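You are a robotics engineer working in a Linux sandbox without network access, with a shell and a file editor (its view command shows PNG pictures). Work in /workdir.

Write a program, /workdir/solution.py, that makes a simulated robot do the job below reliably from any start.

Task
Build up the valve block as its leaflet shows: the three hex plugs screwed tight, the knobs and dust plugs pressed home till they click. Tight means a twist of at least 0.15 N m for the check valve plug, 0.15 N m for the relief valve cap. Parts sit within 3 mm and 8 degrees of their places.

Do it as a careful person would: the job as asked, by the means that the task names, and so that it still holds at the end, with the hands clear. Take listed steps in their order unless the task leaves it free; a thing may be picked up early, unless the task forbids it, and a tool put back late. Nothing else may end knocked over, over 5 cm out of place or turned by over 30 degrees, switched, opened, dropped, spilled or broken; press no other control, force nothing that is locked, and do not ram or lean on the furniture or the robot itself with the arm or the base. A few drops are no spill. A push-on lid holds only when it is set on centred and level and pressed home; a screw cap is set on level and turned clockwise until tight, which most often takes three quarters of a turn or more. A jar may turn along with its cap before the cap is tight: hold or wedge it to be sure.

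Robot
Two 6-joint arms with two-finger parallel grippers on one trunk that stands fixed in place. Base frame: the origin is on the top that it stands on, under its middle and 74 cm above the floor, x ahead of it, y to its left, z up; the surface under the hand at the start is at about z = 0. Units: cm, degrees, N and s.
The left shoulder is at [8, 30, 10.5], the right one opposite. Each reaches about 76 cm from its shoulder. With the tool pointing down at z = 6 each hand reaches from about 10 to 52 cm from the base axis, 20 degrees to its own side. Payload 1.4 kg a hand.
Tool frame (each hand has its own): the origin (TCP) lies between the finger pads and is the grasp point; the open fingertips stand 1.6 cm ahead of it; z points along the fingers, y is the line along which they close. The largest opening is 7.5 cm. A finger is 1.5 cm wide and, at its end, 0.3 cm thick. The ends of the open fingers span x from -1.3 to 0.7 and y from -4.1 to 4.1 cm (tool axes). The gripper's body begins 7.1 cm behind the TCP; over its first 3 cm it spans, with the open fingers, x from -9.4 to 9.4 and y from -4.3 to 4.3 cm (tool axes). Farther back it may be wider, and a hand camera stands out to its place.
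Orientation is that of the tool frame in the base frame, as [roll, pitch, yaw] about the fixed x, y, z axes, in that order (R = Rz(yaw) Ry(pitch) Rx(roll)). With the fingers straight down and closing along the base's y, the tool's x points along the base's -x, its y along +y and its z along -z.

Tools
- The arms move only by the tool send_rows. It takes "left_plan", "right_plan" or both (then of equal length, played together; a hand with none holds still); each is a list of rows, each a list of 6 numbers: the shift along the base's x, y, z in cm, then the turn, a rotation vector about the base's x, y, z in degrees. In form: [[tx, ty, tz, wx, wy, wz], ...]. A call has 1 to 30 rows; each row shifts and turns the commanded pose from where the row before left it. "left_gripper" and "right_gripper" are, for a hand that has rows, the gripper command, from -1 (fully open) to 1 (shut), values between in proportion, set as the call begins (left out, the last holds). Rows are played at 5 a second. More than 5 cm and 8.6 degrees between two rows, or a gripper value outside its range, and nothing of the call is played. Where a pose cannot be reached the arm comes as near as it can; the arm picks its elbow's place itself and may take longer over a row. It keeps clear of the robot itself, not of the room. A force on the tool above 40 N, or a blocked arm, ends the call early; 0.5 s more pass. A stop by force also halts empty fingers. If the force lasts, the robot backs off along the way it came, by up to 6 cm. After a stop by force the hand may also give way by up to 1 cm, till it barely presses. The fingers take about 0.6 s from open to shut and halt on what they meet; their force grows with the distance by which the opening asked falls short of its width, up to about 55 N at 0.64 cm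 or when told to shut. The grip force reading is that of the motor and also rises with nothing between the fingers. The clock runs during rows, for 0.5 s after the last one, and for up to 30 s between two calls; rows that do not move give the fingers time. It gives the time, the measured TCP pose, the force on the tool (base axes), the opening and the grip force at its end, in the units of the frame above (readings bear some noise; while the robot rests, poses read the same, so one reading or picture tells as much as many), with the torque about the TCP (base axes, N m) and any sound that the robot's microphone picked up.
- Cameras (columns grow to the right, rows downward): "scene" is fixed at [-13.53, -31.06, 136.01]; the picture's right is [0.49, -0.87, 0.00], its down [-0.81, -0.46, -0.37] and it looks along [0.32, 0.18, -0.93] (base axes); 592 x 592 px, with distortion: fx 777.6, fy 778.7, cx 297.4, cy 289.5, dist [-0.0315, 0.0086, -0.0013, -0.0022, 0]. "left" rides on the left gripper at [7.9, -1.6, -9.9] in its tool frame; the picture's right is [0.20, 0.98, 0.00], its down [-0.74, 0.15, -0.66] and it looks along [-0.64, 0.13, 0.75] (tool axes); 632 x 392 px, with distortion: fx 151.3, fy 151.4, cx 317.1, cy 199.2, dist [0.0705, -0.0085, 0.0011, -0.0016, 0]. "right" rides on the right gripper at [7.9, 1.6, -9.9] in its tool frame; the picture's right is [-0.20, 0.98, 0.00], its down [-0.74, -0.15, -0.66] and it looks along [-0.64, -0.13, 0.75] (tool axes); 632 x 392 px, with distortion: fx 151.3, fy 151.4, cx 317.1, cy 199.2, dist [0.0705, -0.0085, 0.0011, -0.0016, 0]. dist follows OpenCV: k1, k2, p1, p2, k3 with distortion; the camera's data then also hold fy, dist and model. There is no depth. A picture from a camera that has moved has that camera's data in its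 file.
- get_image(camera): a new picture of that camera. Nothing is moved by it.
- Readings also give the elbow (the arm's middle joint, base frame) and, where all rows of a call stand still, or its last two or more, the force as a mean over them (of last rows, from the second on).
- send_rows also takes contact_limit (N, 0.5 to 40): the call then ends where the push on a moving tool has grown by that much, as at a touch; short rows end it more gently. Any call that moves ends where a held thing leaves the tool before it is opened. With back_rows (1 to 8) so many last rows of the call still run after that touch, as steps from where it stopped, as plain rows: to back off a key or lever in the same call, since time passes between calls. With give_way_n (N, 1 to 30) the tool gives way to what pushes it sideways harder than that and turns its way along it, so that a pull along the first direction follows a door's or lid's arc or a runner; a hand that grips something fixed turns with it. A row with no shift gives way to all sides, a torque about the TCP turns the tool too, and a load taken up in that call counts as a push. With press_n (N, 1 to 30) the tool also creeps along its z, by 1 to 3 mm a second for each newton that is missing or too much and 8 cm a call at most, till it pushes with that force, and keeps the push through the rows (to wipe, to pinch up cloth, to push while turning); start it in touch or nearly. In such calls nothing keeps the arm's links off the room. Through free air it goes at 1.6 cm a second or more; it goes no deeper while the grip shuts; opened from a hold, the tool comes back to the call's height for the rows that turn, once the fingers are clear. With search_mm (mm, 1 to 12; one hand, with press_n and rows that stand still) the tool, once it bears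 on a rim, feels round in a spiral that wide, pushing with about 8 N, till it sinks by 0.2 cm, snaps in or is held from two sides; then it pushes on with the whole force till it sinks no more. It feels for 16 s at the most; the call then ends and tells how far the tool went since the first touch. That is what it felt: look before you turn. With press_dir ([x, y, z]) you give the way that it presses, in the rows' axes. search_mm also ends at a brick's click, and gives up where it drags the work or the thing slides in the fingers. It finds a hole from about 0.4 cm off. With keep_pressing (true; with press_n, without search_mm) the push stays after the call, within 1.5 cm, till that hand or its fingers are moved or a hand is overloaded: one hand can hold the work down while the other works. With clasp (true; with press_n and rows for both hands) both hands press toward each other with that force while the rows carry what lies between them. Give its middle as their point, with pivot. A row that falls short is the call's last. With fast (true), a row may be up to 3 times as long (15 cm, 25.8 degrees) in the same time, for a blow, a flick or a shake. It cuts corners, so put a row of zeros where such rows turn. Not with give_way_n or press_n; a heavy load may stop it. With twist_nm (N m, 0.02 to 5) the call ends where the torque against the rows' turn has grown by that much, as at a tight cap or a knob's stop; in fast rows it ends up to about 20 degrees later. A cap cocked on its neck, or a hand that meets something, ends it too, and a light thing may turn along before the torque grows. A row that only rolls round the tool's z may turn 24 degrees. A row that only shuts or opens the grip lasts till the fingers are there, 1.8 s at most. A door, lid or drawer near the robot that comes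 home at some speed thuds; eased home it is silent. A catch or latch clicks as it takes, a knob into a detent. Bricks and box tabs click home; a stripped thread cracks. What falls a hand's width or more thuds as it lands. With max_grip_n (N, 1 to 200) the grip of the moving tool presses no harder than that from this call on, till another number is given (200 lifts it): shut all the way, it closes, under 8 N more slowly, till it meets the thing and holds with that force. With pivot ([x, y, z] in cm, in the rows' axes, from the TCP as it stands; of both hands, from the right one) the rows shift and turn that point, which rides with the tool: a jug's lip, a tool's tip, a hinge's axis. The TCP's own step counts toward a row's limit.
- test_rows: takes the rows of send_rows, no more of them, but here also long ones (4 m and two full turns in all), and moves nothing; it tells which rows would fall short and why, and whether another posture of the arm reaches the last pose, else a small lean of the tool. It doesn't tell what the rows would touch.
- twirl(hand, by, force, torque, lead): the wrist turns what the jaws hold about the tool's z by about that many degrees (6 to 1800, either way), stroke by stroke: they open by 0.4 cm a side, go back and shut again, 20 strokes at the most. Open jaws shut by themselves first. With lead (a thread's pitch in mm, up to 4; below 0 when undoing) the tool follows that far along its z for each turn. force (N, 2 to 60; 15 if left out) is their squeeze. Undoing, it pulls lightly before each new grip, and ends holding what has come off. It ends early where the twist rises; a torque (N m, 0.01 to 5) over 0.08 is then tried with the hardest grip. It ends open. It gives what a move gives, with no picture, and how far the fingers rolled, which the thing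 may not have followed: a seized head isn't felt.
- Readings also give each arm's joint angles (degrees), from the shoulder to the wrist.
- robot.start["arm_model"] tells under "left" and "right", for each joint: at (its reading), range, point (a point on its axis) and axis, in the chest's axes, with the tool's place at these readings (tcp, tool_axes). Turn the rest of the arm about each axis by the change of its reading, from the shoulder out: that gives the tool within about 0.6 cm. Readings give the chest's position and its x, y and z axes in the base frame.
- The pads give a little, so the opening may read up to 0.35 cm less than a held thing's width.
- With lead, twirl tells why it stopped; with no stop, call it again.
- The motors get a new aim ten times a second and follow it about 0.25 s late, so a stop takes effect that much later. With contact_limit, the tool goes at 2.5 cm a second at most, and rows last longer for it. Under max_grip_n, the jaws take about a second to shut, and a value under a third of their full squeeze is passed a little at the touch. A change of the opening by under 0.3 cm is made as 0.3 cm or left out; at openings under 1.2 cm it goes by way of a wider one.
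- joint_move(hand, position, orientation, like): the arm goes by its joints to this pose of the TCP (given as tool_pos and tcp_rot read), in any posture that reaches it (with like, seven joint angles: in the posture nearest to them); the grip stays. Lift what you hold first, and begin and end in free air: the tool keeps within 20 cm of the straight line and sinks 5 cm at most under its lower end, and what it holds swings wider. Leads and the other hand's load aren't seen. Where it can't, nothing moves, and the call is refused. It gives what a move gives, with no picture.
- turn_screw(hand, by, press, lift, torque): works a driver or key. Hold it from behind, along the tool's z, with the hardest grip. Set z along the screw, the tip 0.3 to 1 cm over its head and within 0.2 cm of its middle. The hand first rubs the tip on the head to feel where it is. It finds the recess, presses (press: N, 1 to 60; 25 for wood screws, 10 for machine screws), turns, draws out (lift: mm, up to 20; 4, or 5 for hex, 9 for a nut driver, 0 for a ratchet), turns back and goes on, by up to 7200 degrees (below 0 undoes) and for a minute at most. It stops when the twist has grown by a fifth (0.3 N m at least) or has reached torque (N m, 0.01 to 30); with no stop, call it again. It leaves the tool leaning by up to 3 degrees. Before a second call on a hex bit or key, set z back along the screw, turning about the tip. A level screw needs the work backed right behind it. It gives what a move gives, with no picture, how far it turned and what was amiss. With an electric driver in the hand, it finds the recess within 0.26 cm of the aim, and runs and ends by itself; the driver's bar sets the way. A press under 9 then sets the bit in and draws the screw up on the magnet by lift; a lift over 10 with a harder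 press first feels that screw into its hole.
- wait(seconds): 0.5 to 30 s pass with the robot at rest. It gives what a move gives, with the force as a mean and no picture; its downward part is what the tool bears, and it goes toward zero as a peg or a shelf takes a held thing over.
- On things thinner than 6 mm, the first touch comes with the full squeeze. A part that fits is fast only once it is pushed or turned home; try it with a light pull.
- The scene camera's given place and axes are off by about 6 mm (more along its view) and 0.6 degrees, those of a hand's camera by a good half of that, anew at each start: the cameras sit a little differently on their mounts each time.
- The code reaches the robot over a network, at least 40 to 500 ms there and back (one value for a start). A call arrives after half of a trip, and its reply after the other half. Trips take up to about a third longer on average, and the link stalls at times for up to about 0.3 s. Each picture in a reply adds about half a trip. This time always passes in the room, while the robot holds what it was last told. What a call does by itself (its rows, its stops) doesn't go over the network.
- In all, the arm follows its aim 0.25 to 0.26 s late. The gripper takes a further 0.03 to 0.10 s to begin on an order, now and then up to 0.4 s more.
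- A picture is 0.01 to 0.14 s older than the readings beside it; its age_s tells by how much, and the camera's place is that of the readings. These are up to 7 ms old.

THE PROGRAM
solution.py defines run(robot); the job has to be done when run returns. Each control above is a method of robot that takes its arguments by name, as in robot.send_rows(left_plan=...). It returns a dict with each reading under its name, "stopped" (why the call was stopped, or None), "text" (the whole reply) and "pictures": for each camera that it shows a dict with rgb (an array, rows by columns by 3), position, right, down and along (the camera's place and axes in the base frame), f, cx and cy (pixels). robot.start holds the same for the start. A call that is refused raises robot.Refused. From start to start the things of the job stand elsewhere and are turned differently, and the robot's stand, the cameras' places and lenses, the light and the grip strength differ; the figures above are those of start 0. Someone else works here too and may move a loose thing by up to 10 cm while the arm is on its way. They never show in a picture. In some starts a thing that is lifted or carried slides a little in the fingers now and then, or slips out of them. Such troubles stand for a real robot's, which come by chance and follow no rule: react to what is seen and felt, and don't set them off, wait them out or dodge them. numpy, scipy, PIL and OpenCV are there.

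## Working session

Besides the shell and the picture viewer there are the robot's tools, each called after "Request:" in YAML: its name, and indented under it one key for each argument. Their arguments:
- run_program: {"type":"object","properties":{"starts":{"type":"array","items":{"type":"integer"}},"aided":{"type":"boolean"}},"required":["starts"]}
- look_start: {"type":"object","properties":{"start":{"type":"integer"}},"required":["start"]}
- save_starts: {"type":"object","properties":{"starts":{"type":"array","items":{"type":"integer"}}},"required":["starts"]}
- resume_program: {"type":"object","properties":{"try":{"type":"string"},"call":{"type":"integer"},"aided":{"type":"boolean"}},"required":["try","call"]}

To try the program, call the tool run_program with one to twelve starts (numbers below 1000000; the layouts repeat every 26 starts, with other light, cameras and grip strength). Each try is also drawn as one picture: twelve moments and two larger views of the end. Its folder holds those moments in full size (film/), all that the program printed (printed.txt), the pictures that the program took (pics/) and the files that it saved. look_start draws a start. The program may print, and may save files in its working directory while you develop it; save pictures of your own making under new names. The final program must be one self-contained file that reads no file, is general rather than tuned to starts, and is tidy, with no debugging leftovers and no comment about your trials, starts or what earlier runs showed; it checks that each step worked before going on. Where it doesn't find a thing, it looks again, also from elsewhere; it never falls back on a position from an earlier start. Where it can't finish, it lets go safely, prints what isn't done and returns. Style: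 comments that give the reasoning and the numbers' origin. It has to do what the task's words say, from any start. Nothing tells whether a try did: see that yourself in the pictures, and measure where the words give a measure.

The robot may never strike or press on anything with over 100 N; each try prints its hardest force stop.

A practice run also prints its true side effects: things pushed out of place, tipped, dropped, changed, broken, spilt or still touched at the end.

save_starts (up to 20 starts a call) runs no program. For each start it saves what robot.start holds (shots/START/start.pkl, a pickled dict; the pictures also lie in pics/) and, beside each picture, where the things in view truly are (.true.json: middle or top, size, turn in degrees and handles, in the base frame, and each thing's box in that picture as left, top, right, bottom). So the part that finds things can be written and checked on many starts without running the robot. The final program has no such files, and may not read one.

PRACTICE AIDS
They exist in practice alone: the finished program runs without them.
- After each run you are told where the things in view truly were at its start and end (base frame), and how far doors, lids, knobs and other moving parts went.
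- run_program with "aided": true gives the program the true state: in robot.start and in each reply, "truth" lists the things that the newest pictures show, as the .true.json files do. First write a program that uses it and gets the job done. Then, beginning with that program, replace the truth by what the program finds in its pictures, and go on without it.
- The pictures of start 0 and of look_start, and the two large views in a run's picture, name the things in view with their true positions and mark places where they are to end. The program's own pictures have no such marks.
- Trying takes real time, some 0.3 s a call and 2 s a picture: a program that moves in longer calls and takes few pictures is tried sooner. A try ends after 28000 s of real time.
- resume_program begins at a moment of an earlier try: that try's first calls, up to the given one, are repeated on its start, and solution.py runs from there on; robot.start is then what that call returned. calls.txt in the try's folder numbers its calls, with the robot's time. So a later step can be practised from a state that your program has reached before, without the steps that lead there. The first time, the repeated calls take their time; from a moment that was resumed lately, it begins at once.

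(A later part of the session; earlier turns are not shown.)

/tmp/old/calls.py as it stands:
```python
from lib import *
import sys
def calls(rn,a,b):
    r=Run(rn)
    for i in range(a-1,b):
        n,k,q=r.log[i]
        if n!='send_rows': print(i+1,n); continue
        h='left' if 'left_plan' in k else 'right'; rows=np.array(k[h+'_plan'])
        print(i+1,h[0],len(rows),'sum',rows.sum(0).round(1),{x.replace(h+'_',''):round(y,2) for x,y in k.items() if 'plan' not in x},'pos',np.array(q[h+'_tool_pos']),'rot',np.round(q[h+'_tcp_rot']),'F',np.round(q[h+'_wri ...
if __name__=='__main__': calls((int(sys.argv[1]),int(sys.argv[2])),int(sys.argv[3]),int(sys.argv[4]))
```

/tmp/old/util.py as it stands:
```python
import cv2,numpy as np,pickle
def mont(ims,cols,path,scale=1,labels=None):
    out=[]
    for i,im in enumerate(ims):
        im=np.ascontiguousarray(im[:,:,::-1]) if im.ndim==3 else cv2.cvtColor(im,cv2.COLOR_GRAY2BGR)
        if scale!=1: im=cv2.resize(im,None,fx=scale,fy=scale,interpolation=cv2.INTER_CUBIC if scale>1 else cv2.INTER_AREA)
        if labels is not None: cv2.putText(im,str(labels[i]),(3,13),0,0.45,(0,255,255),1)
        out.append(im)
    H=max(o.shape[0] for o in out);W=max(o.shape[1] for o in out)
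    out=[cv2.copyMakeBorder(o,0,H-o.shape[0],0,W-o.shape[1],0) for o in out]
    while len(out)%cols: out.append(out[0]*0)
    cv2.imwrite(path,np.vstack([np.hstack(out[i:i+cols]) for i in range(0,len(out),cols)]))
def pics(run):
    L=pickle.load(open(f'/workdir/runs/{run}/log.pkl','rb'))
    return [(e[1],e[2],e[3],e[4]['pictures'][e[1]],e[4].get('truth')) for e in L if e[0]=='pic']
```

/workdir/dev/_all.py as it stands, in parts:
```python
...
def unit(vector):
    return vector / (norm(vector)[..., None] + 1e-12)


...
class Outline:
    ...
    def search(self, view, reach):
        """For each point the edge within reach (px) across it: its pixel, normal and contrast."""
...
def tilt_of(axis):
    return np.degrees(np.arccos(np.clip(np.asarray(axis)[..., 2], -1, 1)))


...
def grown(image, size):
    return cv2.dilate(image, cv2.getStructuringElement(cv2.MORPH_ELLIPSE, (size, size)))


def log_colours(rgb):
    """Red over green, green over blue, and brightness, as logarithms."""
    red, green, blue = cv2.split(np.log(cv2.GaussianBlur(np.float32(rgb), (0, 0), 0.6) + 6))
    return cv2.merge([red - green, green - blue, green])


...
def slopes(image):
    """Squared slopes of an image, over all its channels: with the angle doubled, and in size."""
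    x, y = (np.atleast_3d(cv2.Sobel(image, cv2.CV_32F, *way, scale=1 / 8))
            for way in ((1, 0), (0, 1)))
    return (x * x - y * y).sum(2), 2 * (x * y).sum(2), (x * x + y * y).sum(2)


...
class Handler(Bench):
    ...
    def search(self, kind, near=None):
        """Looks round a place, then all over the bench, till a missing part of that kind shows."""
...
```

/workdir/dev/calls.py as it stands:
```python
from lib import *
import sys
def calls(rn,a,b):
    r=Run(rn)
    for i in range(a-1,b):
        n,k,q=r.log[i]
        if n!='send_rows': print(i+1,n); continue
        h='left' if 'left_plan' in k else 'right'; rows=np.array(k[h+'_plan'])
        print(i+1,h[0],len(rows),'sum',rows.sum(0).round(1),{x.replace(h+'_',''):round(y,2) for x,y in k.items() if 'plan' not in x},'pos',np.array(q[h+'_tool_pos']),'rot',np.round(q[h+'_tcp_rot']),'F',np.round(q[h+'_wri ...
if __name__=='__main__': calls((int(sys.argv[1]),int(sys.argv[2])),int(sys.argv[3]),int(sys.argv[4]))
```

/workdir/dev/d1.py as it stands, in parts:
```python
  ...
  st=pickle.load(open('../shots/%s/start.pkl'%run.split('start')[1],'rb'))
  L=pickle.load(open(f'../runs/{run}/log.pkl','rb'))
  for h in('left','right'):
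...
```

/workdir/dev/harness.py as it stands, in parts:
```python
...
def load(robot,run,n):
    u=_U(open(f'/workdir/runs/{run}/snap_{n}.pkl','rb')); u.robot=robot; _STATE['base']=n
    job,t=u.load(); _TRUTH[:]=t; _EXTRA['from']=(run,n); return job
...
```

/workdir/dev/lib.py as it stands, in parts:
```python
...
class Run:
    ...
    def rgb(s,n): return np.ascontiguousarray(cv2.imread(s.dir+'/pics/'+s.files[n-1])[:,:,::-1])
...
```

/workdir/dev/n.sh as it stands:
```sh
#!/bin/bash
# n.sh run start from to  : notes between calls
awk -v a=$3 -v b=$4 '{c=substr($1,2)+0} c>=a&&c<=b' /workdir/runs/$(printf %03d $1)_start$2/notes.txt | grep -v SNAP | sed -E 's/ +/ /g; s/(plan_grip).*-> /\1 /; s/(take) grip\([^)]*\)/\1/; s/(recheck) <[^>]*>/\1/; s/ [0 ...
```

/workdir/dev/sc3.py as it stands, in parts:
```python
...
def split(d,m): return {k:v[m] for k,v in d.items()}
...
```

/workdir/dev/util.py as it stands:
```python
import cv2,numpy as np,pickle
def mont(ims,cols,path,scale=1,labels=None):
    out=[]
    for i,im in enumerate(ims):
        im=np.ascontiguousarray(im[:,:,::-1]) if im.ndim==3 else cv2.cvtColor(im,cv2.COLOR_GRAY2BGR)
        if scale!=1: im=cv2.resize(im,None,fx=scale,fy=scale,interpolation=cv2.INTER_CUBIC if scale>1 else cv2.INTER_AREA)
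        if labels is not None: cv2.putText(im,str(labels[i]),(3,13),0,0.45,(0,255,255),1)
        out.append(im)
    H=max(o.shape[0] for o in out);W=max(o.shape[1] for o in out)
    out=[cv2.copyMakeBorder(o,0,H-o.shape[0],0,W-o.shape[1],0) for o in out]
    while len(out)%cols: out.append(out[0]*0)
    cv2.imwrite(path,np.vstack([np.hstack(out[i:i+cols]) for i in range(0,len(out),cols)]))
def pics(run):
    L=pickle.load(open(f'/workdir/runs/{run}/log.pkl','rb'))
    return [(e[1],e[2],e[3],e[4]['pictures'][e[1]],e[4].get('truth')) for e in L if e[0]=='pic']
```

```bash
cd /workdir/dev && export OMP_NUM_THREADS=1 && cat > poseeval2.py <<'E'
from lib import *
import collections,itertools,warnings; warnings.simplefilter('ignore')
D=pickle.load(open('posecache2.pkl','rb')); st=0.12; I=slice(11,-11)
mt=lambda e,t:cv2.matchTemplate(np.float32(e),np.float32(t[I,I]),cv2.TM_CCORR)
def terms(d,floor=0.8):
    out=[]
    for v in range(len(d['rgb'])):
        L=log_colours(d['rgb'][v]); a,s,z=slopes(L[...,2]); kn=1-grown(1-d['known'][v],3)
        sc=z+(floor*st)**2; E=[a/sc*kn,s/sc*kn,z/sc*kn]; cl=d['clues'][v]; row=[]
        for h in range(len(d['axes'])):
            dr=np.float32(d['Dr'][v,h])/100; co=np.float32(d['Gl'][v,h])/100 if len(d['Gl']) else dr
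            al,sl,si=slopes(cv2.GaussianBlur(dr,(0,0),0.5)); w=0.5/st*np.minimum(np.sqrt(si),0.4)/(si+1e-6)
            col=mt(cl[...,0],np.minimum(co,1)); edge=mt(cl[...,1:],cv2.merge([al*w,sl*w,si*w]))
            calm=np.float32(grown(si,3)<0.003)
            face=calm*(dr>1.9); side=calm*(np.abs(dr-1)<0.1); ax=unit(d['Ax'][v,h])
            flat=mt(0.35*kn-E[2],face)*st*st
            # gradient across the axis is good
            c2,s2=ax[0]**2-ax[1]**2,2*ax[0]*ax[1]
            lines=mt(-(E[0]*c2+E[1]*s2),side)*st*st
            row.append([col,edge,flat,lines])
        out.append(row)
    return np.float16(out)
def ev(name,W,blend,nv=3,pr=True):
    R=[]
    for d in D:
        if d['tilt']==16: continue
        X=np.tensordot(np.float32(d['T']),np.float32(W),(2,0))
        T=np.array([[map_coordinates(blend(x),m.T[::-1],order=1,mode='nearest') for x in Xv] for Xv,m in zip(X,d['mv'])])
        tl=tilt_of(d['axes']); truth=d['tilt']
        if truth>170 and 'spring' in d['kind']: truth=0
        good=np.abs(tl-truth)<14; n=len(T)
        for cb in list(itertools.combinations(range(n),min(nv,n)))[:6]:
            g=T[list(cb)].mean(0).max(1); R.append((d['kind'],truth>14,g[good].max()/max(g[~good].max(),0.01),d['run'],d['tilt'],d['c']))
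    out=f'{name:26s}'
    for tilted in (False,True):
        x=np.array([r[2] for r in R if r[1]==tilted]); out+=f" | {'tilt' if tilted else 'up'} n{len(x)} wrong {np.mean(x<1):.3f} q1/5/25/50 {np.round(np.percentile(x,[1,5,25,50]),2)}"
    print(out,flush=True); return R
def detail(R,lim=1.03):
    G=collections.defaultdict(list)
    for r in R: G[(r[0],r[1])].append(r[2])
    for k,v in sorted(G.items()): print('   ',k,len(v),np.round(np.percentile(v,[0,5,25,50]),2))
    G=collections.defaultdict(list)
    for r in R:
        if r[2]<lim: G[(r[0],r[3],r[4],tuple(r[5].tolist()))].append(round(float(r[2]),2))
    for k,v in G.items(): print('      ',k,v)
cur=lambda s:(s+2*grown(s,5))/3
wide=lambda s:(grown(s,5)+2*grown(s,9))/3
if __name__=='__main__':
    for fl in (0.5,1.2):
        for d in D: d['T']=terms(d,fl)
        print('floor',fl)
        ev('cur',[1,1,0,0],cur); ev('wide',[1,1,0,0],wide)
        for W in ([1,1,1,0],[1,1,0,1],[1,1,1,1],[1,1,2,1],[1,1,2,2]): ev(str(W),W,wide)
        ev('1view',[1,1,1,1],wide,1)
E
time python poseeval2.py
```

```text
floor 0.5
cur                        | up n662 wrong 0.012 q1/5/25/50 [1.   1.03 1.07 1.12] | tilt n191 wrong 0.037 q1/5/25/50 [0.88 1.02 1.1  1.23]
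wide                       | up n662 wrong 0.017 q1/5/25/50 [1.   1.02 1.07 1.12] | tilt n191 wrong 0.021 q1/5/25/50 [0.87 1.04 1.09 1.23]
[1, 1, 1, 0]               | up n662 wrong 0.008 q1/5/25/50 [1.01 1.04 1.1  1.17] | tilt n191 wrong 0.005 q1/5/25/50 [1.05 1.11 1.18 1.37]
[1, 1, 0, 1]               | up n662 wrong 0.020 q1/5/25/50 [0.99 1.02 1.08 1.13] | tilt n191 wrong 0.031 q1/5/25/50 [0.87 1.02 1.13 1.31]
[1, 1, 1, 1]               | up n662 wrong 0.008 q1/5/25/50 [1.01 1.04 1.1  1.18] | tilt n191 wrong 0.010 q1/5/25/50 [1.07 1.11 1.24 1.43]
[1, 1, 2, 1]               | up n662 wrong 0.009 q1/5/25/50 [1.01 1.04 1.11 1.2 ] | tilt n191 wrong 0.000 q1/5/25/50 [1.11 1.17 1.28 1.48]
[1, 1, 2, 2]               | up n662 wrong 0.009 q1/5/25/50 [1.01 1.04 1.11 1.2 ] | tilt n191 wrong 0.010 q1/5/25/50 [1.03 1.1  1.31 1.52]
1view                      | up n608 wrong 0.067 q1/5/25/50 [0.92 0.99 1.08 1.15] | tilt n216 wrong 0.074 q1/5/25/50 [0.89 0.95 1.16 1.37]
floor 1.2
cur                        | up n662 wrong 0.012 q1/5/25/50 [1.   1.03 1.07 1.12] | tilt n191 wrong 0.037 q1/5/25/50 [0.88 1.02 1.1  1.23]
wide                       | up n662 wrong 0.017 q1/5/25/50 [1.   1.02 1.07 1.12] | tilt n191 wrong 0.021 q1/5/25/50 [0.87 1.04 1.09 1.23]
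[1, 1, 1, 0]               | up n662 wrong 0.012 q1/5/25/50 [1.   1.04 1.1  1.16] | tilt n191 wrong 0.031 q1/5/25/50 [0.94 1.06 1.13 1.22]
[1, 1, 0, 1]               | up n662 wrong 0.018 q1/5/25/50 [0.99 1.02 1.07 1.13] | tilt n191 wrong 0.021 q1/5/25/50 [0.86 1.05 1.12 1.27]
[1, 1, 1, 1]               | up n662 wrong 0.012 q1/5/25/50 [1.   1.04 1.1  1.16] | tilt n191 wrong 0.021 q1/5/25/50 [0.95 1.07 1.15 1.27]
[1, 1, 2, 1]               | up n662 wrong 0.014 q1/5/25/50 [1.   1.05 1.11 1.18] | tilt n191 wrong 0.021 q1/5/25/50 [0.86 1.09 1.18 1.29]
[1, 1, 2, 2]               | up n662 wrong 0.014 q1/5/25/50 [0.99 1.05 1.11 1.18] | tilt n191 wrong 0.021 q1/5/25/50 [0.88 1.09 1.19 1.38]
1view                      | up n608 wrong 0.095 q1/5/25/50 [0.84 0.97 1.06 1.14] | tilt n216 wrong 0.074 q1/5/25/50 [0.82 0.97 1.14 1.3 ]
real	2m56.784s
user	2m55.041s
sys	0m1.244s
```

```bash
cd /workdir/dev && export OMP_NUM_THREADS=1 && cat > t4.py <<'E'
from poseeval2 import *
for fl in (0.3,0.5):
    for d in D: d['T']=terms(d,fl)
    print('floor',fl)
    for W in ([1,1,1,0],[1,1,3,0],[1,1,2,0]): R=ev(str(W),W,wide)
    ev('cur blend',W,cur)
    ev('1view',W,wide,1)
detail(R)
E
time python t4.py
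```

```text
floor 0.3
[1, 1, 1, 0]               | up n662 wrong 0.008 q1/5/25/50 [1.   1.03 1.09 1.16] | tilt n191 wrong 0.000 q1/5/25/50 [1.07 1.11 1.19 1.38]
[1, 1, 3, 0]               | up n662 wrong 0.024 q1/5/25/50 [0.97 1.03 1.1  1.24] | tilt n191 wrong 0.005 q1/5/25/50 [1.08 1.12 1.27 1.48]
[1, 1, 2, 0]               | up n662 wrong 0.020 q1/5/25/50 [0.99 1.03 1.09 1.19] | tilt n191 wrong 0.000 q1/5/25/50 [1.06 1.12 1.24 1.44]
cur blend                  | up n662 wrong 0.017 q1/5/25/50 [0.99 1.03 1.08 1.21] | tilt n191 wrong 0.000 q1/5/25/50 [1.09 1.12 1.23 1.44]
1view                      | up n608 wrong 0.081 q1/5/25/50 [0.89 0.99 1.09 1.17] | tilt n216 wrong 0.019 q1/5/25/50 [0.99 1.05 1.18 1.3 ]
floor 0.5
[1, 1, 1, 0]               | up n662 wrong 0.008 q1/5/25/50 [1.01 1.04 1.1  1.17] | tilt n191 wrong 0.005 q1/5/25/50 [1.05 1.11 1.18 1.37]
[1, 1, 3, 0]               | up n662 wrong 0.012 q1/5/25/50 [1.   1.05 1.12 1.23] | tilt n191 wrong 0.000 q1/5/25/50 [1.08 1.13 1.29 1.46]
[1, 1, 2, 0]               | up n662 wrong 0.009 q1/5/25/50 [1.01 1.04 1.11 1.2 ] | tilt n191 wrong 0.000 q1/5/25/50 [1.09 1.12 1.25 1.42]
cur blend                  | up n662 wrong 0.005 q1/5/25/50 [1.01 1.04 1.1  1.2 ] | tilt n191 wrong 0.000 q1/5/25/50 [1.09 1.13 1.24 1.43]
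1view                      | up n608 wrong 0.054 q1/5/25/50 [0.94 1.   1.1  1.17] | tilt n216 wrong 0.014 q1/5/25/50 [0.99 1.06 1.18 1.29]
    ('blue dust plug', False) 10 [1.12 1.13 1.13 1.16]
    ('blue dust plug', True) 13 [1.09 1.11 1.14 1.25]
    ('check spring', False) 15 [1.25 1.28 1.45 1.5 ]
    ('check spring', True) 4 [1.11 1.12 1.13 1.28]
    ('check valve plug', False) 234 [1.04 1.17 1.36 1.51]
    ('check valve plug', True) 53 [1.11 1.52 1.72 2.09]
    ('red dust plug', False) 265 [0.97 1.02 1.07 1.1 ]
    ('relief poppet', False) 92 [1.03 1.07 1.16 1.23]
    ('relief poppet', True) 62 [1.05 1.14 1.22 1.27]
    ('relief spring', False) 17 [1.2  1.23 1.35 1.56]
    ('relief spring', True) 41 [1.09 1.11 1.17 1.36]
    ('relief valve cap', False) 4 [1.29 1.29 1.29 1.32]
    ('return spring', False) 25 [1.24 1.36 1.57 1.7 ]
    ('return spring', True) 18 [1.49 1.63 2.31 2.51]
       ('red dust plug', '027_start3', 0, (14.5, 20.2, 1.2)) [0.99]
       ('red dust plug', '029_start113', 0, (13.9, -9.1, 1.2)) [1.01, 1.01, 1.0, 1.02, 1.03]
       ('red dust plug', '031_start134', 0, (16.5, -39.1, 1.2)) [1.02]
       ('red dust plug', '032_start157', 0, (13.4, 31.3, 1.2)) [1.01]
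       ('red dust plug', '032_start170', 0, (34.5, 6.6, 1.2)) [1.02, 1.02, 1.02, 1.02, 0.99]
       ('red dust plug', '033_start187', 0, (11.9, 10.0, 1.2)) [0.97, 1.0, 1.01, 1.0, 1.01]
       ('red dust plug', '035_start235', 0, (13.4, 31.3, 1.2)) [1.03, 1.02]
       ('red dust plug', '035_start237', 0, (14.5, 20.2, 1.2)) [1.03]
       ('relief poppet', '035_start243', 0, (13.7, 2.2, 0.9)) [1.03]
real	2m49.907s
user	2m47.750s
sys	0m1.226s
```

```bash
cd /workdir/dev && python - <<'E'
import glob,re,collections,numpy as np
W=collections.defaultdict(list); M=collections.defaultdict(list)
for f in sorted(glob.glob('/workdir/runs/03[1235]_start*/notes.txt')):
    m0=None
    for l in open(f):
        m=re.search(r'in_hand \w+ pic\d+ -> <([a-z -]+) \[.*m(-?[\d.]+)>',l)
        if m: m0=float(m[2])
        m=re.search(r' take grip\(.*askew (\w+).*\) <([a-z -]+) \[.*?\] t(\d+) .*\| pic\d+ w ([\d.]+).*?(?:tilt (\d+))?$',l.strip())
        if m and m[3]=='0' and m[1]=='False':
            W[m[2]].append((float(m[4]),f.split('/')[-2][:3]+'_'+f.split('start')[1][:3],m[5])); 
            if m0 is not None: M[m[2]].append((m0,m[5]))
            m0=None
for k,v in W.items():
    v.sort(key=lambda x:x[0]); x=np.array([a[0] for a in v]); print(k,len(v),np.round(np.percentile(x,[5,50,95]),2),v[:2],v[-3:]); 
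    if M[k]: print('      match',sorted(M[k],key=lambda x:x[0])[:5],np.median([a[0] for a in M[k]]))
E
```

```text
relief poppet 22 [2.16 2.18 2.19] [(2.16, '033_182', '0'), (2.16, '033_194', '0')] [(2.19, '033_190', '0'), (2.19, '033_206', '0'), (2.34, '035_251', '46')]
      match [(-0.12, '0'), (0.45, '46'), (0.64, '1'), (0.66, '0'), (0.66, '1')] 0.74
steel ball 37 [1.73 1.74 1.76] [(1.73, '033_190', '1'), (1.73, '033_190', '2')] [(1.76, '035_237', '2'), (1.76, '035_243', '3'), (1.76, '035_250', '0')]
relief spring 19 [2.02 2.07 2.11] [(2.0, '033_197', '0'), (2.02, '033_194', '0')] [(2.11, '033_186', '1'), (2.11, '033_190', '0'), (2.11, '035_244', '0')]
      match [(0.6, '180'), (0.62, '0'), (0.65, '1'), (0.66, '180'), (0.66, '0')] 0.67
check spring 39 [1.63 1.67 1.71] [(1.62, '035_241', '1'), (1.63, '033_201', '1')] [(1.71, '033_183', '1'), (1.71, '035_236', '0'), (1.71, '035_236', '1')]
      match [(-0.32, None), (-0.26, '0'), (-0.2, '0'), (-0.05, '0'), (0.31, '1')] 0.66
relief valve o-ring 19 [0.45 0.47 0.49] [(0.45, '033_206', '3'), (0.45, '035_235', '0')] [(0.49, '033_187', '4'), (0.49, '033_190', '1'), (0.51, '033_196', '6')]
      match [(0.44, '5'), (0.45, '1'), (0.48, '1'), (0.5, '1'), (0.51, '1')] 0.54
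check valve o-ring 38 [0.47 0.49 0.53] [(0.36, '035_252', '10'), (0.47, '033_182', '5')] [(0.53, '033_183', '1'), (0.53, '035_235', '11'), (0.53, '035_236', '2')]
      match [(0.28, '1'), (0.3, '2'), (0.34, '7'), (0.34, '0'), (0.34, '3')] 0.41
relief valve cap 19 [2.97 3.24 3.39] [(2.96, '035_236', None), (2.97, '033_196', None)] [(3.38, '035_244', None), (3.39, '033_206', None), (3.4, '035_237', None)]
      match [(0.51, None), (0.67, None), (0.67, None), (0.69, None), (0.7, None)] 0.72
check valve plug 39 [2.65 2.93 3.02] [(2.64, '035_243', '1'), (2.65, '033_187', None)] [(3.02, '033_197', '1'), (3.02, '035_237', None), (3.03, '035_252', '1')]
      match [(0.2, None), (0.27, None), (0.28, None), (0.29, '0'), (0.29, '1')] 0.5
return spring 38 [1.29 1.32 1.35] [(1.29, '033_186', '2'), (1.29, '033_186', '1')] [(1.35, '033_190', '0'), (1.35, '035_237', '1'), (1.35, '035_244', '1')]
      match [(-0.29, '1'), (-0.12, '0'), (0.06, '0'), (0.21, '0'), (0.3, '0')] 0.56
valve spool 37 [1.5  1.51 1.53] [(1.5, '033_186', '1'), (1.5, '033_186', '0')] [(1.53, '035_241', '1'), (1.53, '035_252', '0'), (1.54, '033_196', '1')]
spool knob 39 [2.6  2.65 2.71] [(2.58, '033_206', None), (2.6, '033_183', '0')] [(2.7, '033_190', '94'), (2.79, '035_241', None), (2.81, '033_186', '54')]
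      match [(0.29, '0'), (0.35, None), (0.35, None), (0.4, None), (0.45, '0')] 0.61
red dust plug 17 [1.54 1.56 1.6 ] [(1.54, '033_194', '1'), (1.54, '033_196', '1')] [(1.57, '033_190', '0'), (1.6, '033_186', '1'), (1.6, '035_236', '1')]
      match [(0.56, '1'), (0.61, '1'), (0.63, '0'), (0.64, '1'), (0.65, '0')] 0.73
blue dust plug 14 [1.54 1.56 1.57] [(1.54, '035_237', None), (1.54, '035_243', None)] [(1.57, '033_190', '0'), (1.57, '035_235', None), (1.58, '033_186', None)]
      match [(0.52, None), (0.61, None), (0.64, None), (0.64, None), (0.64, None)] 0.695
```

```bash
cd /workdir/dev && grep -E -A2 "in_hand.* m(-|0\.[01])" ../runs/03[35]_start*/notes.txt | sed -E 's/ +/ /g; s/\.\.\/runs\///; s/\/notes.txt//; s/(take) grip\([^)]*\)/\1/' | cut -c1-200 | head -50
```

```text
033_start182:[652 p109 1441s] in_hand right pic109 -> <check valve plug [-0.46 0. 1.01] t105 g0.2 m0.05> | shift [ 0.59 0. -0.38]
033_start182-[652 p109 1441s] take <check valve plug [ 38.43 -40.24 1.81] t109 g1.9 m0.27> pic107 -> None | pic109 w 2.63 truth-belief(tool) [-0.84 0.11 1.36] tilt 97
033_start182-[652 p109 1441s] plan_rest right [check valve plug -6.6] -> [ 38.9 -40.33 2.67] <check valve plug [ 39. -40.29 1.57] t56 g0.0 m0.00> | 
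--
033_start182:[815 p125 1820s] in_hand left pic125 -> <return spring [-0.27 -0. 1.91] t180 g-0.8 m-0.29> | shift [-0.26 -0. -0. ]
033_start182-[815 p125 1820s] take <return spring [32.45 8.35 1.1 ] t0 g2.1 m0.60> pic123 -> None | pic125 w 1.35 truth-belief(tool) [ 0.28 0.02 -0.14] tilt 1
033_start182-[818 p126 1826s] in_hand left pic126 0.85 -> <return spring [ 0.22 -0. 1.9 ] t180 g1.9 m0.68> | shift [ 0.49 0. -0. ]
--
033_start187:[91 p35 267s] in_hand right pic35 -> <relief poppet [-0.08 0. 1.77] t180 g-0.5 m-0.12> | shift [-0.1 0. -0. ]
033_start187-[91 p35 267s] take <relief poppet [33.61 -0.08 0.9 ] t0 g3.5 m0.67> pic33 -> None | pic35 w 2.18 truth-belief(tool) [ 0.01 0.03 -0.01] tilt 0
033_start187-[94 p36 274s] in_hand right pic36 0.85 -> <relief poppet [-0.07 0. 1.77] t180 g2.8 m0.72> | shift [ 0.01 -0. 0. ]
--
033_start187:[200 p55 498s] in_hand left pic55 -> <relief spring [-0.21 -0. 1.66] t144 g-0.2 m-0.05> | shift [-0.42 -0. 0.31]
033_start187-[200 p55 498s] take <relief spring [43.33 22.94 1.35] t0 g3.7 m0.56> pic53 -> None | pic55 w 2.03 truth-belief(tool) [-0.25 0.09 -0.18] tilt 21
033_start187-[200 p55 498s] plan_rest left [relief spring +0.0] -> [ 14.8 -11.11 2.64] <relief spring [ 15. -12.22 1.35] t0 g0.0 m0.00> | 
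--
033_start187:[827 p121 1961s] in_hand left pic121 -> <return spring [-0.15 -0. 1.76] t180 g-0.3 m-0.12> | shift [-0.16 -0. -0. ]
033_start187-[827 p121 1961s] take <return spring [33.15 6.79 1.1 ] t0 g2.2 m0.66> pic119 -> None | pic121 w 1.33 truth-belief(tool) [ 0.3 0.09 -0.13] tilt 0
033_start187-[830 p122 1967s] in_hand left pic122 0.85 -> <return spring [ 0.06 -0. 1.76] t180 g1.5 m0.58> | shift [0.21 0. 0. ]
--
033_start190:[1138 p168 2710s] in_hand right pic168 -> <blue dust plug [0.11 0. 1.13] t72 g0.1 m0.01> | shift [0.1 0. 0. ]
033_start190-[1138 p168 2710s] take <blue dust plug [ 21.76 -24.1 1.16] t108 g2.8 m0.64> pic166 -> None | pic168 w 2.27 truth-belief(tool) [-0.02 -0. -0.11] tilt 107
033_start190-[1138 p168 2710s] plan_rest right [blue dust plug -9.5] -> [ 39.1 -20.12 2.32] <blue dust plug [ 39. -20.2 1.19] t107 g0.0 m0.00> | 
--
033_start194:[478 p86 970s] in_hand left pic86 -> <check valve plug [-0.62 -0. 1.23] t96 g1.1 m0.18> | shift [ 0.2 -0. -0.09]
033_start194-[478 p86 970s] take <check valve plug [41.68 27.94 1.81] t109 g2.0 m0.34> pic84 -> None | pic86 w 3.4 truth-belief(tool) [-0.17 0.38 -0.26] tilt 108
033_start194-[478 p86 970s] plan_rest left [check valve plug +6.6] -> [17.03 11.75 2.94] <check valve plug [17. 11.76 1.57] t56 g0.0 m0.00> | 
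--
033_start194:[1039 p163 2175s] in_hand right pic163 -> <spool knob [ 0.14 -0.01 1.24] t41 g0.5 m0.12> | shift [-0. 0. 0.]
033_start194-[1039 p163 2175s] take <spool knob [ 47.58 -46.89 1.25] t175 g1.6 m0.31> pic161 -> None | pic163 w 2.67 truth-belief(tool) [-0.13 -0.28 -0.26] tilt 180
033_start194-[1039 p163 2175s] plan_rest right [spool knob -3.3] -> [ 29.11 -20.55 8.22] <spool knob [ 28.92 -19.58 7.46] t94 g0.0 m0.00> | 
--
033_start196:[341 p76 618s] in_hand left pic76 -> <check spring [-0.77 0. 2.02] t180 g-1.1 m-0.26> | shift [-0.7 0. 0. ]
033_start196-[341 p76 618s] take <check spring [29.3 13.02 1. ] t0 g2.9 m0.65> pic74 -> None | pic76 w 1.68 truth-belief(tool) [ 0.7 -0.14 -0.18] tilt 0
033_start196-[344 p77 626s] in_hand left pic77 0.85 -> <check spring [-0.18 0. 2.02] t180 g2.2 m0.59> | shift [0.59 0. 0. ]
--
035_start240:[207 p54 431s] in_hand left pic54 -> <check spring [-0.24 -0. 1.99] t180 g-0.2 m-0.05> | shift [-0.2 -0. 0. ]
035_start240-[207 p54 431s] take <check spring [18.96 10.5 1. ] t0 g3.6 m0.70> pic52 -> None | pic54 w 1.67 truth-belief(tool) [0.09 0.02 0. ] tilt 0
035_start240-[210 p55 440s] in_hand left pic55 0.85 -> <check spring [-0.09 -0. 1.99] t180 g2.5 m0.60> | shift [ 0.15 -0. 0. ]
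--
035_start240:[240 p60 500s] in_hand right pic60 -> <check spring [-0.19 0. 2.1 ] t180 g-1.3 m-0.32> | shift [-0.22 0. -0. ]
035_start240-[240 p60 500s] take <check spring [32.46 -1.72 1. ] t0 g2.6 m0.59> pic58 -> None | pic60 w 1.67 
035_start240-[243 p61 505s] in_hand right pic61 0.85 -> <check spring [ 0.04 -0. 2.1 ] t180 g1.5 m0.39> | shift [ 0.23 -0. 0. ]
--
035_start240:[732 p105 1562s] in_hand left pic105 -> <return spring [-0.26 0. 1.86] t168 g0.2 m0.06> | shift [-0.06 0. -0.01]
035_start240-[732 p105 1562s] take <return spring [29.64 12.64 1.1 ] t0 g2.3 m0.62> pic103 -> None | pic105 w 1.29 truth-belief(tool) [ 0.04 -0.02 -0.16] tilt 0
035_start240-[735 p106 1568s] in_hand left pic106 0.85 -> <return spring [-0.09 0. 1.89] t168 g1.6 m0.60> | shift [ 0.17 -0. 0.04]
--
035_start243:[274 p61 533s] in_hand right pic61 -> <check spring [0.04 0. 2.09] t180 g-0.8 m-0.20> | shift [-0. 0. 0.]
035_start243-[274 p61 533s] take <check spring [18.7 -4.13 1. ] t0 g3.3 m0.67> pic59 -> None | pic61 w 1.67 truth-belief(tool) [-0.04 -0.06 -0.03] tilt 0
```

```bash
cd /workdir/dev && export OMP_NUM_THREADS=1 && cat > t2.py <<'E'
from lib import *
ims=[];lab=[]
for rn,n in (((35,240),54),((35,240),55),((35,240),60),((33,187),35),((33,187),36),((33,182),125)):
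    r=Run(rn); ims.append(cv2.resize(r.rgb(n)[110:270,240:400],(320,320),interpolation=cv2.INTER_CUBIC)); lab.append(f'{rn[1]} {n}')
    print(rn,n,list(r.picrep[n-1][2]['pictures'].values())[0].get('age_s'))
mont(ims,3,'../v/a.png',1,lab)
E
python t2.py
```

```text
(35, 240) 54 0.023
(35, 240) 55 0.037
(35, 240) 60 0.041
(33, 187) 35 0.051
(33, 187) 36 0.034
(33, 182) 125 0.031
```

View /workdir/v/a.png

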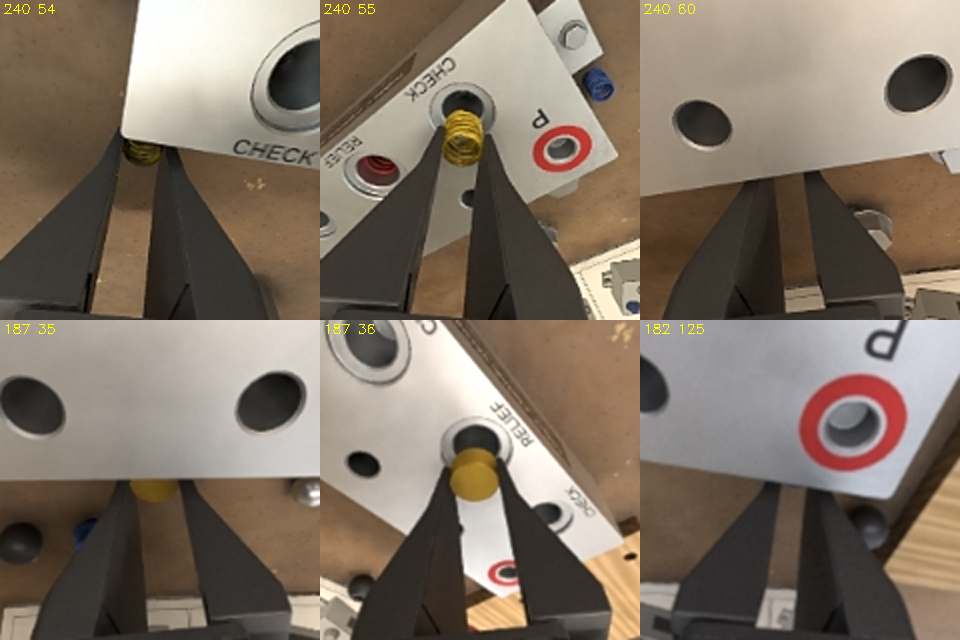

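```bash
cd /workdir/dev && export OMP_NUM_THREADS=1 && python calls.py 35 251 103 108 | cut -c1-200; W=200 ./n.sh 35 236 250 290 | head -24; python calls.py 35 236 263 272 | cut -c1-220
```

```text
103 get_image
104 l 4 sum [0. 0. 0. 0. 0. 0.] {'gripper': 0.2} pos [22.81 -0.61  8.39] rot [-179.    2.  121.] F [ -3.   5. -19.] w 2.5  
105 l 6 sum [-0.   0.  -0.3  2.1  1.2 -0. ] {'max_grip_n': 200} pos [22.82 -0.66  8.33] rot [-179.   -0.  121.] F [ -4.   6. -18.] w 2.5  
106 l 5 sum [-0.1 -0.6  0.6 -2.1 -1.1  0.1] {'gripper': 0.04} pos [22.79 -0.72  8.37] rot [-179.   -0.  121.] F [ -2.   8. -22.] w 2.54  
107 l 3 sum [ 0.   0.7 -3.5  3.5  2.  -0.1] {} pos [22.85 -0.73  8.2 ] rot [-179.   -0.  121.] F [ 2. -3.  1.] w 2.54  
108 l 4 sum [0. 0. 0. 0. 0. 0.] {'gripper': 0.19} pos [22.85 -0.75  8.2 ] rot [-179.    0.  121.] F [ 2. -4.  1.] w 2.54  
[253 p58] touch grip(right tilt 25 op 1.8 direct True askew False risk 0.4 left 25 q [-36. -2. 131. 36. 69. 36.]) -> 0.11718441184891581 | 
[255 p59] look <relief valve o-ring [ 33.84 -37.46 2.88] t0 g4.4 m0.71> shift [0. 0.11 0. ] truth-belief [ 0.16 -0.14 0.02] tilt 0
[260 p60] in_hand right pic60 -> <relief valve o-ring [-0.01 1.22 2.15] t155 g3.1 m0.57> | shift [-0.01 0.07 0.03]
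[260 p60] take <relief valve o-ring [ 33.84 -37.46 2.88] t0 g4.3 m0.66> pic58 -> None | pic60 w 0.46 truth-belief(tool) [-0.17 0.24 -0.08] tilt 1
[263 p61] in_hand right pic61 0.85 -> <relief valve o-ring [-0.06 1.21 2.14] t155 g3.0 m0.55> | shift [-0.05 -0.02 -0.01]
[263 p61] hover right [relief valve o-ring +0.0] -> | pic61 w 0.46 truth-belief(tool) [0.21 0.08 0.23] tilt 3 local [ 0.14 -0.08 -0. ]
[267 p61] height 0.13 [23.76 -5.1 6.63] [0.6, 0.1, 1.5] 
[267 p61] lower right [relief valve o-ring +0.0] -> None | 
[269 p61] STOP right stopped in row 1 (right hand): the force on the tool passed its limit at 40 N (the readings are from after the stop); the commanded pose is now the measured one []
[271 p62] ring_offset right [relief valve o-ring +0.0] -> [0. 0. 0.] | pic62 truth [-0.2 -0.04 -0.16] tilt 0
[273 p62] over [23.8 -5.06 8.3 ] 7.5 -> left | 
[274 p63] ring_offset left [relief valve o-ring +0.0] -> [0. 0.09 0. ] | pic63 truth [-0.2 -0.04 -0.16] tilt 0
[274 p63] centre_ring right [relief valve o-ring +0.0] -> True | 
[274 p63] fit [relief valve o-ring +0.0] -> None | pic63 truth [-0.2 -0.04 -0.16] tilt 0
[274 p63] FIT [check valve o-ring +6.6] cpu 73
[277 p64] recheck pic64 -> <check valve o-ring [21.6 27.5 2.88] t0 g4.2 m0.67> | truth-belief [0.1 0. 0.02] tilt 0
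[284 p64] touch grip(left tilt 25 op 1.8 direct True askew False risk 0.4 left 25 q [-28. -32. 151. 51. 67. 24.]) -> 0.21392637534526227 | 
[286 p65] look <check valve o-ring [21.79 27.44 2.88] t0 g3.4 m0.61> shift [ 0.05 -0.11 0. ] truth-belief [0.01 0.06 0.02] tilt 0
263 get_image
264 r 3 sum [-0.5  0.5 -0.5 -0.2  0.4 -0.2] {} pos [24.76 -6.45  9.29] rot [ 153.    1. -141.] F [1. 0. 0.] w 0.46  
265 r 4 sum [-0.  -0.  -0.3  0.   0.   0. ] {} pos [24.69 -6.45  8.99] rot [ 153.    1. -141.] F [ 1. -1.  2.] w 0.46  
266 r 4 sum [ 0.5  0.2  0.8  1.7 -1.6  0.2] {} pos [24.77 -6.41  9.05] rot [ 153.    2. -141.] F [-1.  0. -0.] w 0.46  
267 r 4 sum [-0.3 -0.5 -1.3 -3.1  0.8 -0.4] {} pos [24.67 -6.42  8.54] rot [ 153.    1. -141.] F [1. 0. 2.] w 0.46  
268 r 7 sum [0. 0. 0. 0. 0. 0.] {'gripper': 1.0, 'max_grip_n': 2} pos [24.7  -6.39  8.49] rot [ 153.    1. -141.] F [ 2. -1.  4.] w 0.49  
269 r 4 sum [0. 0. 0. 0. 0. 0.] {'gripper': 0.69} pos [24.57 -6.27  8.71] rot [ 153.    1. -142.] F [ 1. -1. -0.] w 1.18 stopped in row 1 (ri 
270 r 6 sum [ 1.1 -1.   2.9  0.7 -1.2 -0.2] {'max_grip_n': 200} pos [25.31 -7.35 10.62] rot [ 153.    0. -142.] F [-0.  1. -1.] w 1.18  
271 get_image
272 r 11 sum [ -1.1 -20.6  11.4 -15.5 -30.9 -40. ] {} pos [ 25.15 -27.5   23.28] rot [ 178.   27. -176.] F [-0.  1.  2.] w 1.18  
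```

```bash
cd /workdir/dev && grep -n -B8 -A16 "FIT \[relief valve cap" ../runs/035_start241/notes.txt | grep -v SNAP | sed -E 's/ +/ /g; s/(take) grip\([^)]*\)/\1/' | cut -c1-190 | tail -17; grep -A32 "FIT \[relief valve cap" ../runs/035_start241/notes.txt | grep -E "height|lower|tighten" | cut -c1-150 | tail -6; grep -B22 "does not go in" ../runs/035_start243/notes.txt | sed -E 's/ +/ /g; s/(take) grip\([^)]*\)/\1/' | cut -c1-190
```

```text
152-[329 p78 612s] fit [check valve o-ring -6.6] -> None | pic78 truth [ 0. -0.1 0.04] tilt 5
153:[329 p78 612s] FIT [relief valve cap +0.0] cpu 83
155-[332 p79 621s] recheck <relief valve cap [ 43.77 -20.6 1.6 ] t0 g5.0 m0.60> pic79 -> <relief valve cap [ 43.97 -20.74 1.6 ] t0 g6.1 m0.66> | None
156-[339 p79 632s] touch grip(right tilt 0 op 4.6 direct True askew False risk 0.0 left 0 q [13. 39. 73. 68. 90. 3.]) -> 0.37775591938936254 | 
157-[341 p80 634s] look <relief valve cap [ 44.28 -20.64 1.6 ] t0 g6.3 m0.56> shift [0.11 0.11 0. ] None
158-[345 p81 640s] in_hand right pic81 -> <relief valve cap [-0.14 0. 2.22] t180 g8.0 m0.75> | shift [-0.2 0. -0. ]
159-[345 p81 640s] take <relief valve cap [ 44.28 -20.64 1.6 ] t0 g6.1 m0.66> pic79 -> None | pic81 w 2.97 
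160-[348 p82 648s] in_hand right pic82 0.85 -> <relief valve cap [ 0.33 -0. 2.22] t180 g7.3 m0.70> | shift [ 0.47 -0. 0. ]
161-[348 p82 648s] hover right [relief valve cap +0.0] -> | pic82 w 2.97 local [ 0.07 0.11 -0.2 ]
162-[353 p82 655s] height -0.06 [23.8 5.03 6.44] [2.9, 2.6, 4.6] 
163-[358 p82 662s] height -0.08 [23.99 5.09 6.42] [2.2, 3.0, 3.1] 
164-[359 p82 665s] height -0.19 [23.98 5.08 6.31] [1.5, 2.1, 13.5] 
165-[363 p82 671s] height -0.08 [23.61 4.92 6.42] [2.5, 2.8, 3.5] 
166-[367 p82 677s] height -0.07 [23.7 5.07 6.43] [1.3, 2.8, 3.2] 
167-[368 p82 679s] height -0.22 [23.68 5.04 6.28] [2.1, 2.3, 11.8] 
168-[371 p82 684s] height -0.07 [23.75 4.72 6.43] [1.7, 2.7, 2.6] 
169-[372 p82 686s] height -0.19 [23.74 4.69 6.31] [1.5, 1.6, 13.4] 
[375 p82 691s]     height -0.06 [24.12  5.04  6.44] [2.3, 3.3, 3.4] 
[376 p82 693s]     height -0.17 [24.12  5.04  6.33] [1.8, 2.7, 12.0] 
[382 p82 702s]     height -0.72 [23.32  4.73  5.78] [2.4, 6.0, 1.5] 
[383 p82 704s]     height -0.79 [23.24  4.77  5.71] [3.0, 4.0, 7.7] 
[383 p82 704s]   lower right [relief valve cap +0.0] -> None | 
[471 p84 926s]   tighten [relief valve cap +0.0] -> True | pic84 no truth
[506 p92 992s] tighten [relief valve cap +0.0] -> True | pic92 no truth
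[506 p92 992s] fit [relief valve cap +0.0] -> None | pic92 no truth
[506 p92 992s] FIT [check valve plug +6.6] cpu 92
[506 p92 992s] SNAP 506 [check valve plug +6.6]
[510 p94 1000s] look_at <check valve plug [24.12 3.72 2.15] t0 g5.0 m0.69> -> pic94 | 
[510 p94 1000s] recheck <check valve plug [24.12 3.72 2.15] t0 g5.0 m0.69> pic94 -> <check valve plug [24.3 3.68 2.15] t0 g6.5 m0.71> | truth-belief [-0.1 0.02 0.05] tilt 0
[518 p94 1014s] touch grip(right tilt 0 op 4.2 direct True askew False risk 0.0 left 0 q [ 64. 35. 79. 67. 90. -26.]) -> -0.3546956537284402 | 
[520 p95 1015s] look <check valve plug [24.17 3.63 2.15] t0 g0.0 m0.00> shift [0. 0. 0.] truth-belief [0.03 0.07 0.05] tilt 0
[525 p96 1023s] in_hand right pic96 -> <check valve plug [0.38 0. 2.08] t180 g3.5 m0.42> | shift [0.34 0. 0. ]
[525 p96 1023s] take <check valve plug [24.17 3.63 2.15] t0 g6.5 m0.71> pic94 -> None | pic96 w 2.93 truth-belief(tool) [-0.45 0.04 0.4 ] tilt 1
[528 p97 1028s] hover right [check valve plug +6.6] -> | pic97 w 2.93 truth-belief(tool) [-0.25 0.06 0.36] tilt 0 local [ 0. 0.03 -0.06]
[533 p97 1035s] height -0.11 [23.7 -3.68 6.39] [0.7, 0.7, 10.1] 
[537 p97 1041s] height 0.08 [23.87 -3.34 6.58] [1.5, 1.6, 6.8] 
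[541 p97 1047s] height -0.49 [23.43 -4.02 6.01] [1.2, 1.4, 10.3] 
[545 p97 1053s] height 0.03 [23.59 -3.43 6.53] [1.0, 3.0, 9.1] 
[548 p97 1058s] height -0.08 [23.82 -3.62 6.42] [0.1, 3.0, 13.5] 
[557 p97 1071s] height 0.01 [23.85 -3.3 6.51] [1.0, 1.5, 12.0] 
[562 p97 1078s] height -0.37 [23.47 -3.93 6.13] [1.1, 2.8, 7.7] 
[566 p97 1084s] height 0.03 [23.67 -3.18 6.53] [0.4, 1.2, 10.1] 
[571 p97 1092s] height -0.14 [23.73 -3.94 6.36] [1.8, 2.3, 11.2] 
[574 p97 1097s] height -0.0 [24.02 -3.45 6.5 ] [1.5, 1.7, 11.9] 
[581 p97 1107s] height -0.49 [23.41 -3.98 6.01] [1.8, 1.2, 8.5] 
[581 p97 1107s] !! lower Trouble the check valve plug does not go in
```

```bash
cd /workdir/dev && export OMP_NUM_THREADS=1 && cat > t2.py <<'E'
from lib import *
ims=[];lab=[]
for rn,n in (((35,241),81),((35,241),82),((35,241),83)):
    r=Run(rn); ims.append(cv2.resize(r.rgb(n)[140:240,270:370],(400,400),interpolation=cv2.INTER_CUBIC)); lab.append(f'{rn[1]} {n}')
mont(ims,3,'../v/a.png',1,lab)
E
python t2.py; python calls.py 35 241 343 349 | cut -c1-200; ls ../runs/035_start241; grep -i -E "slip|slid" ../runs/035_start241/*.txt | grep -v notes | head -5
```

```text
343 r 7 sum [0. 0. 0. 0. 0. 0.] {'gripper': 1.0, 'max_grip_n': 30} pos [ 44.46 -20.69   3.53] rot [ 179.    1. -167.] F [0. 0. 4.] w 2.97  
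344 r 7 sum [ 0.4 -0.3  4.1 -0.8 -2.3 -0.1] {} pos [ 44.47 -20.77   5.67] rot [ 179.    0. -167.] F [-2. -0. -2.] w 2.97  
345 get_image
346 r 17 sum [-21.2  25.6   5.6  -0.9   1.3  11. ] {} pos [23.62  4.69 12.39] rot [ 179.   -0. -157.] F [-2. -4. -3.] w 2.97  
347 r 5 sum [-0.2 -0.  -0.4  1.8  0.6 -0.5] {} pos [23.64  4.64 11.04] rot [ 179.   -1. -157.] F [ 1.  4. -0.] w 2.97  
348 get_image
349 r 3 sum [ 0.9  0.3  0.8  2.  -1.1  0.8] {} pos [24.3   4.69 11.4 ] rot [ 179.   -0. -158.] F [-1. -0. -3.] w 2.97  
calls.txt
film
film.png
log.pkl
notes.txt
pics
printed.txt
snap_1007.pkl
snap_1073.pkl
snap_1107.pkl
snap_125.pkl
snap_150.pkl
snap_183.pkl
snap_212.pkl
snap_237.pkl
snap_268.pkl
snap_300.pkl
snap_329.pkl
snap_471.pkl
snap_591.pkl
snap_64.pkl
snap_712.pkl
snap_739.pkl
snap_771.pkl
snap_802.pkl
snap_828.pkl
snap_862.pkl
snap_95.pkl
solution.py
```

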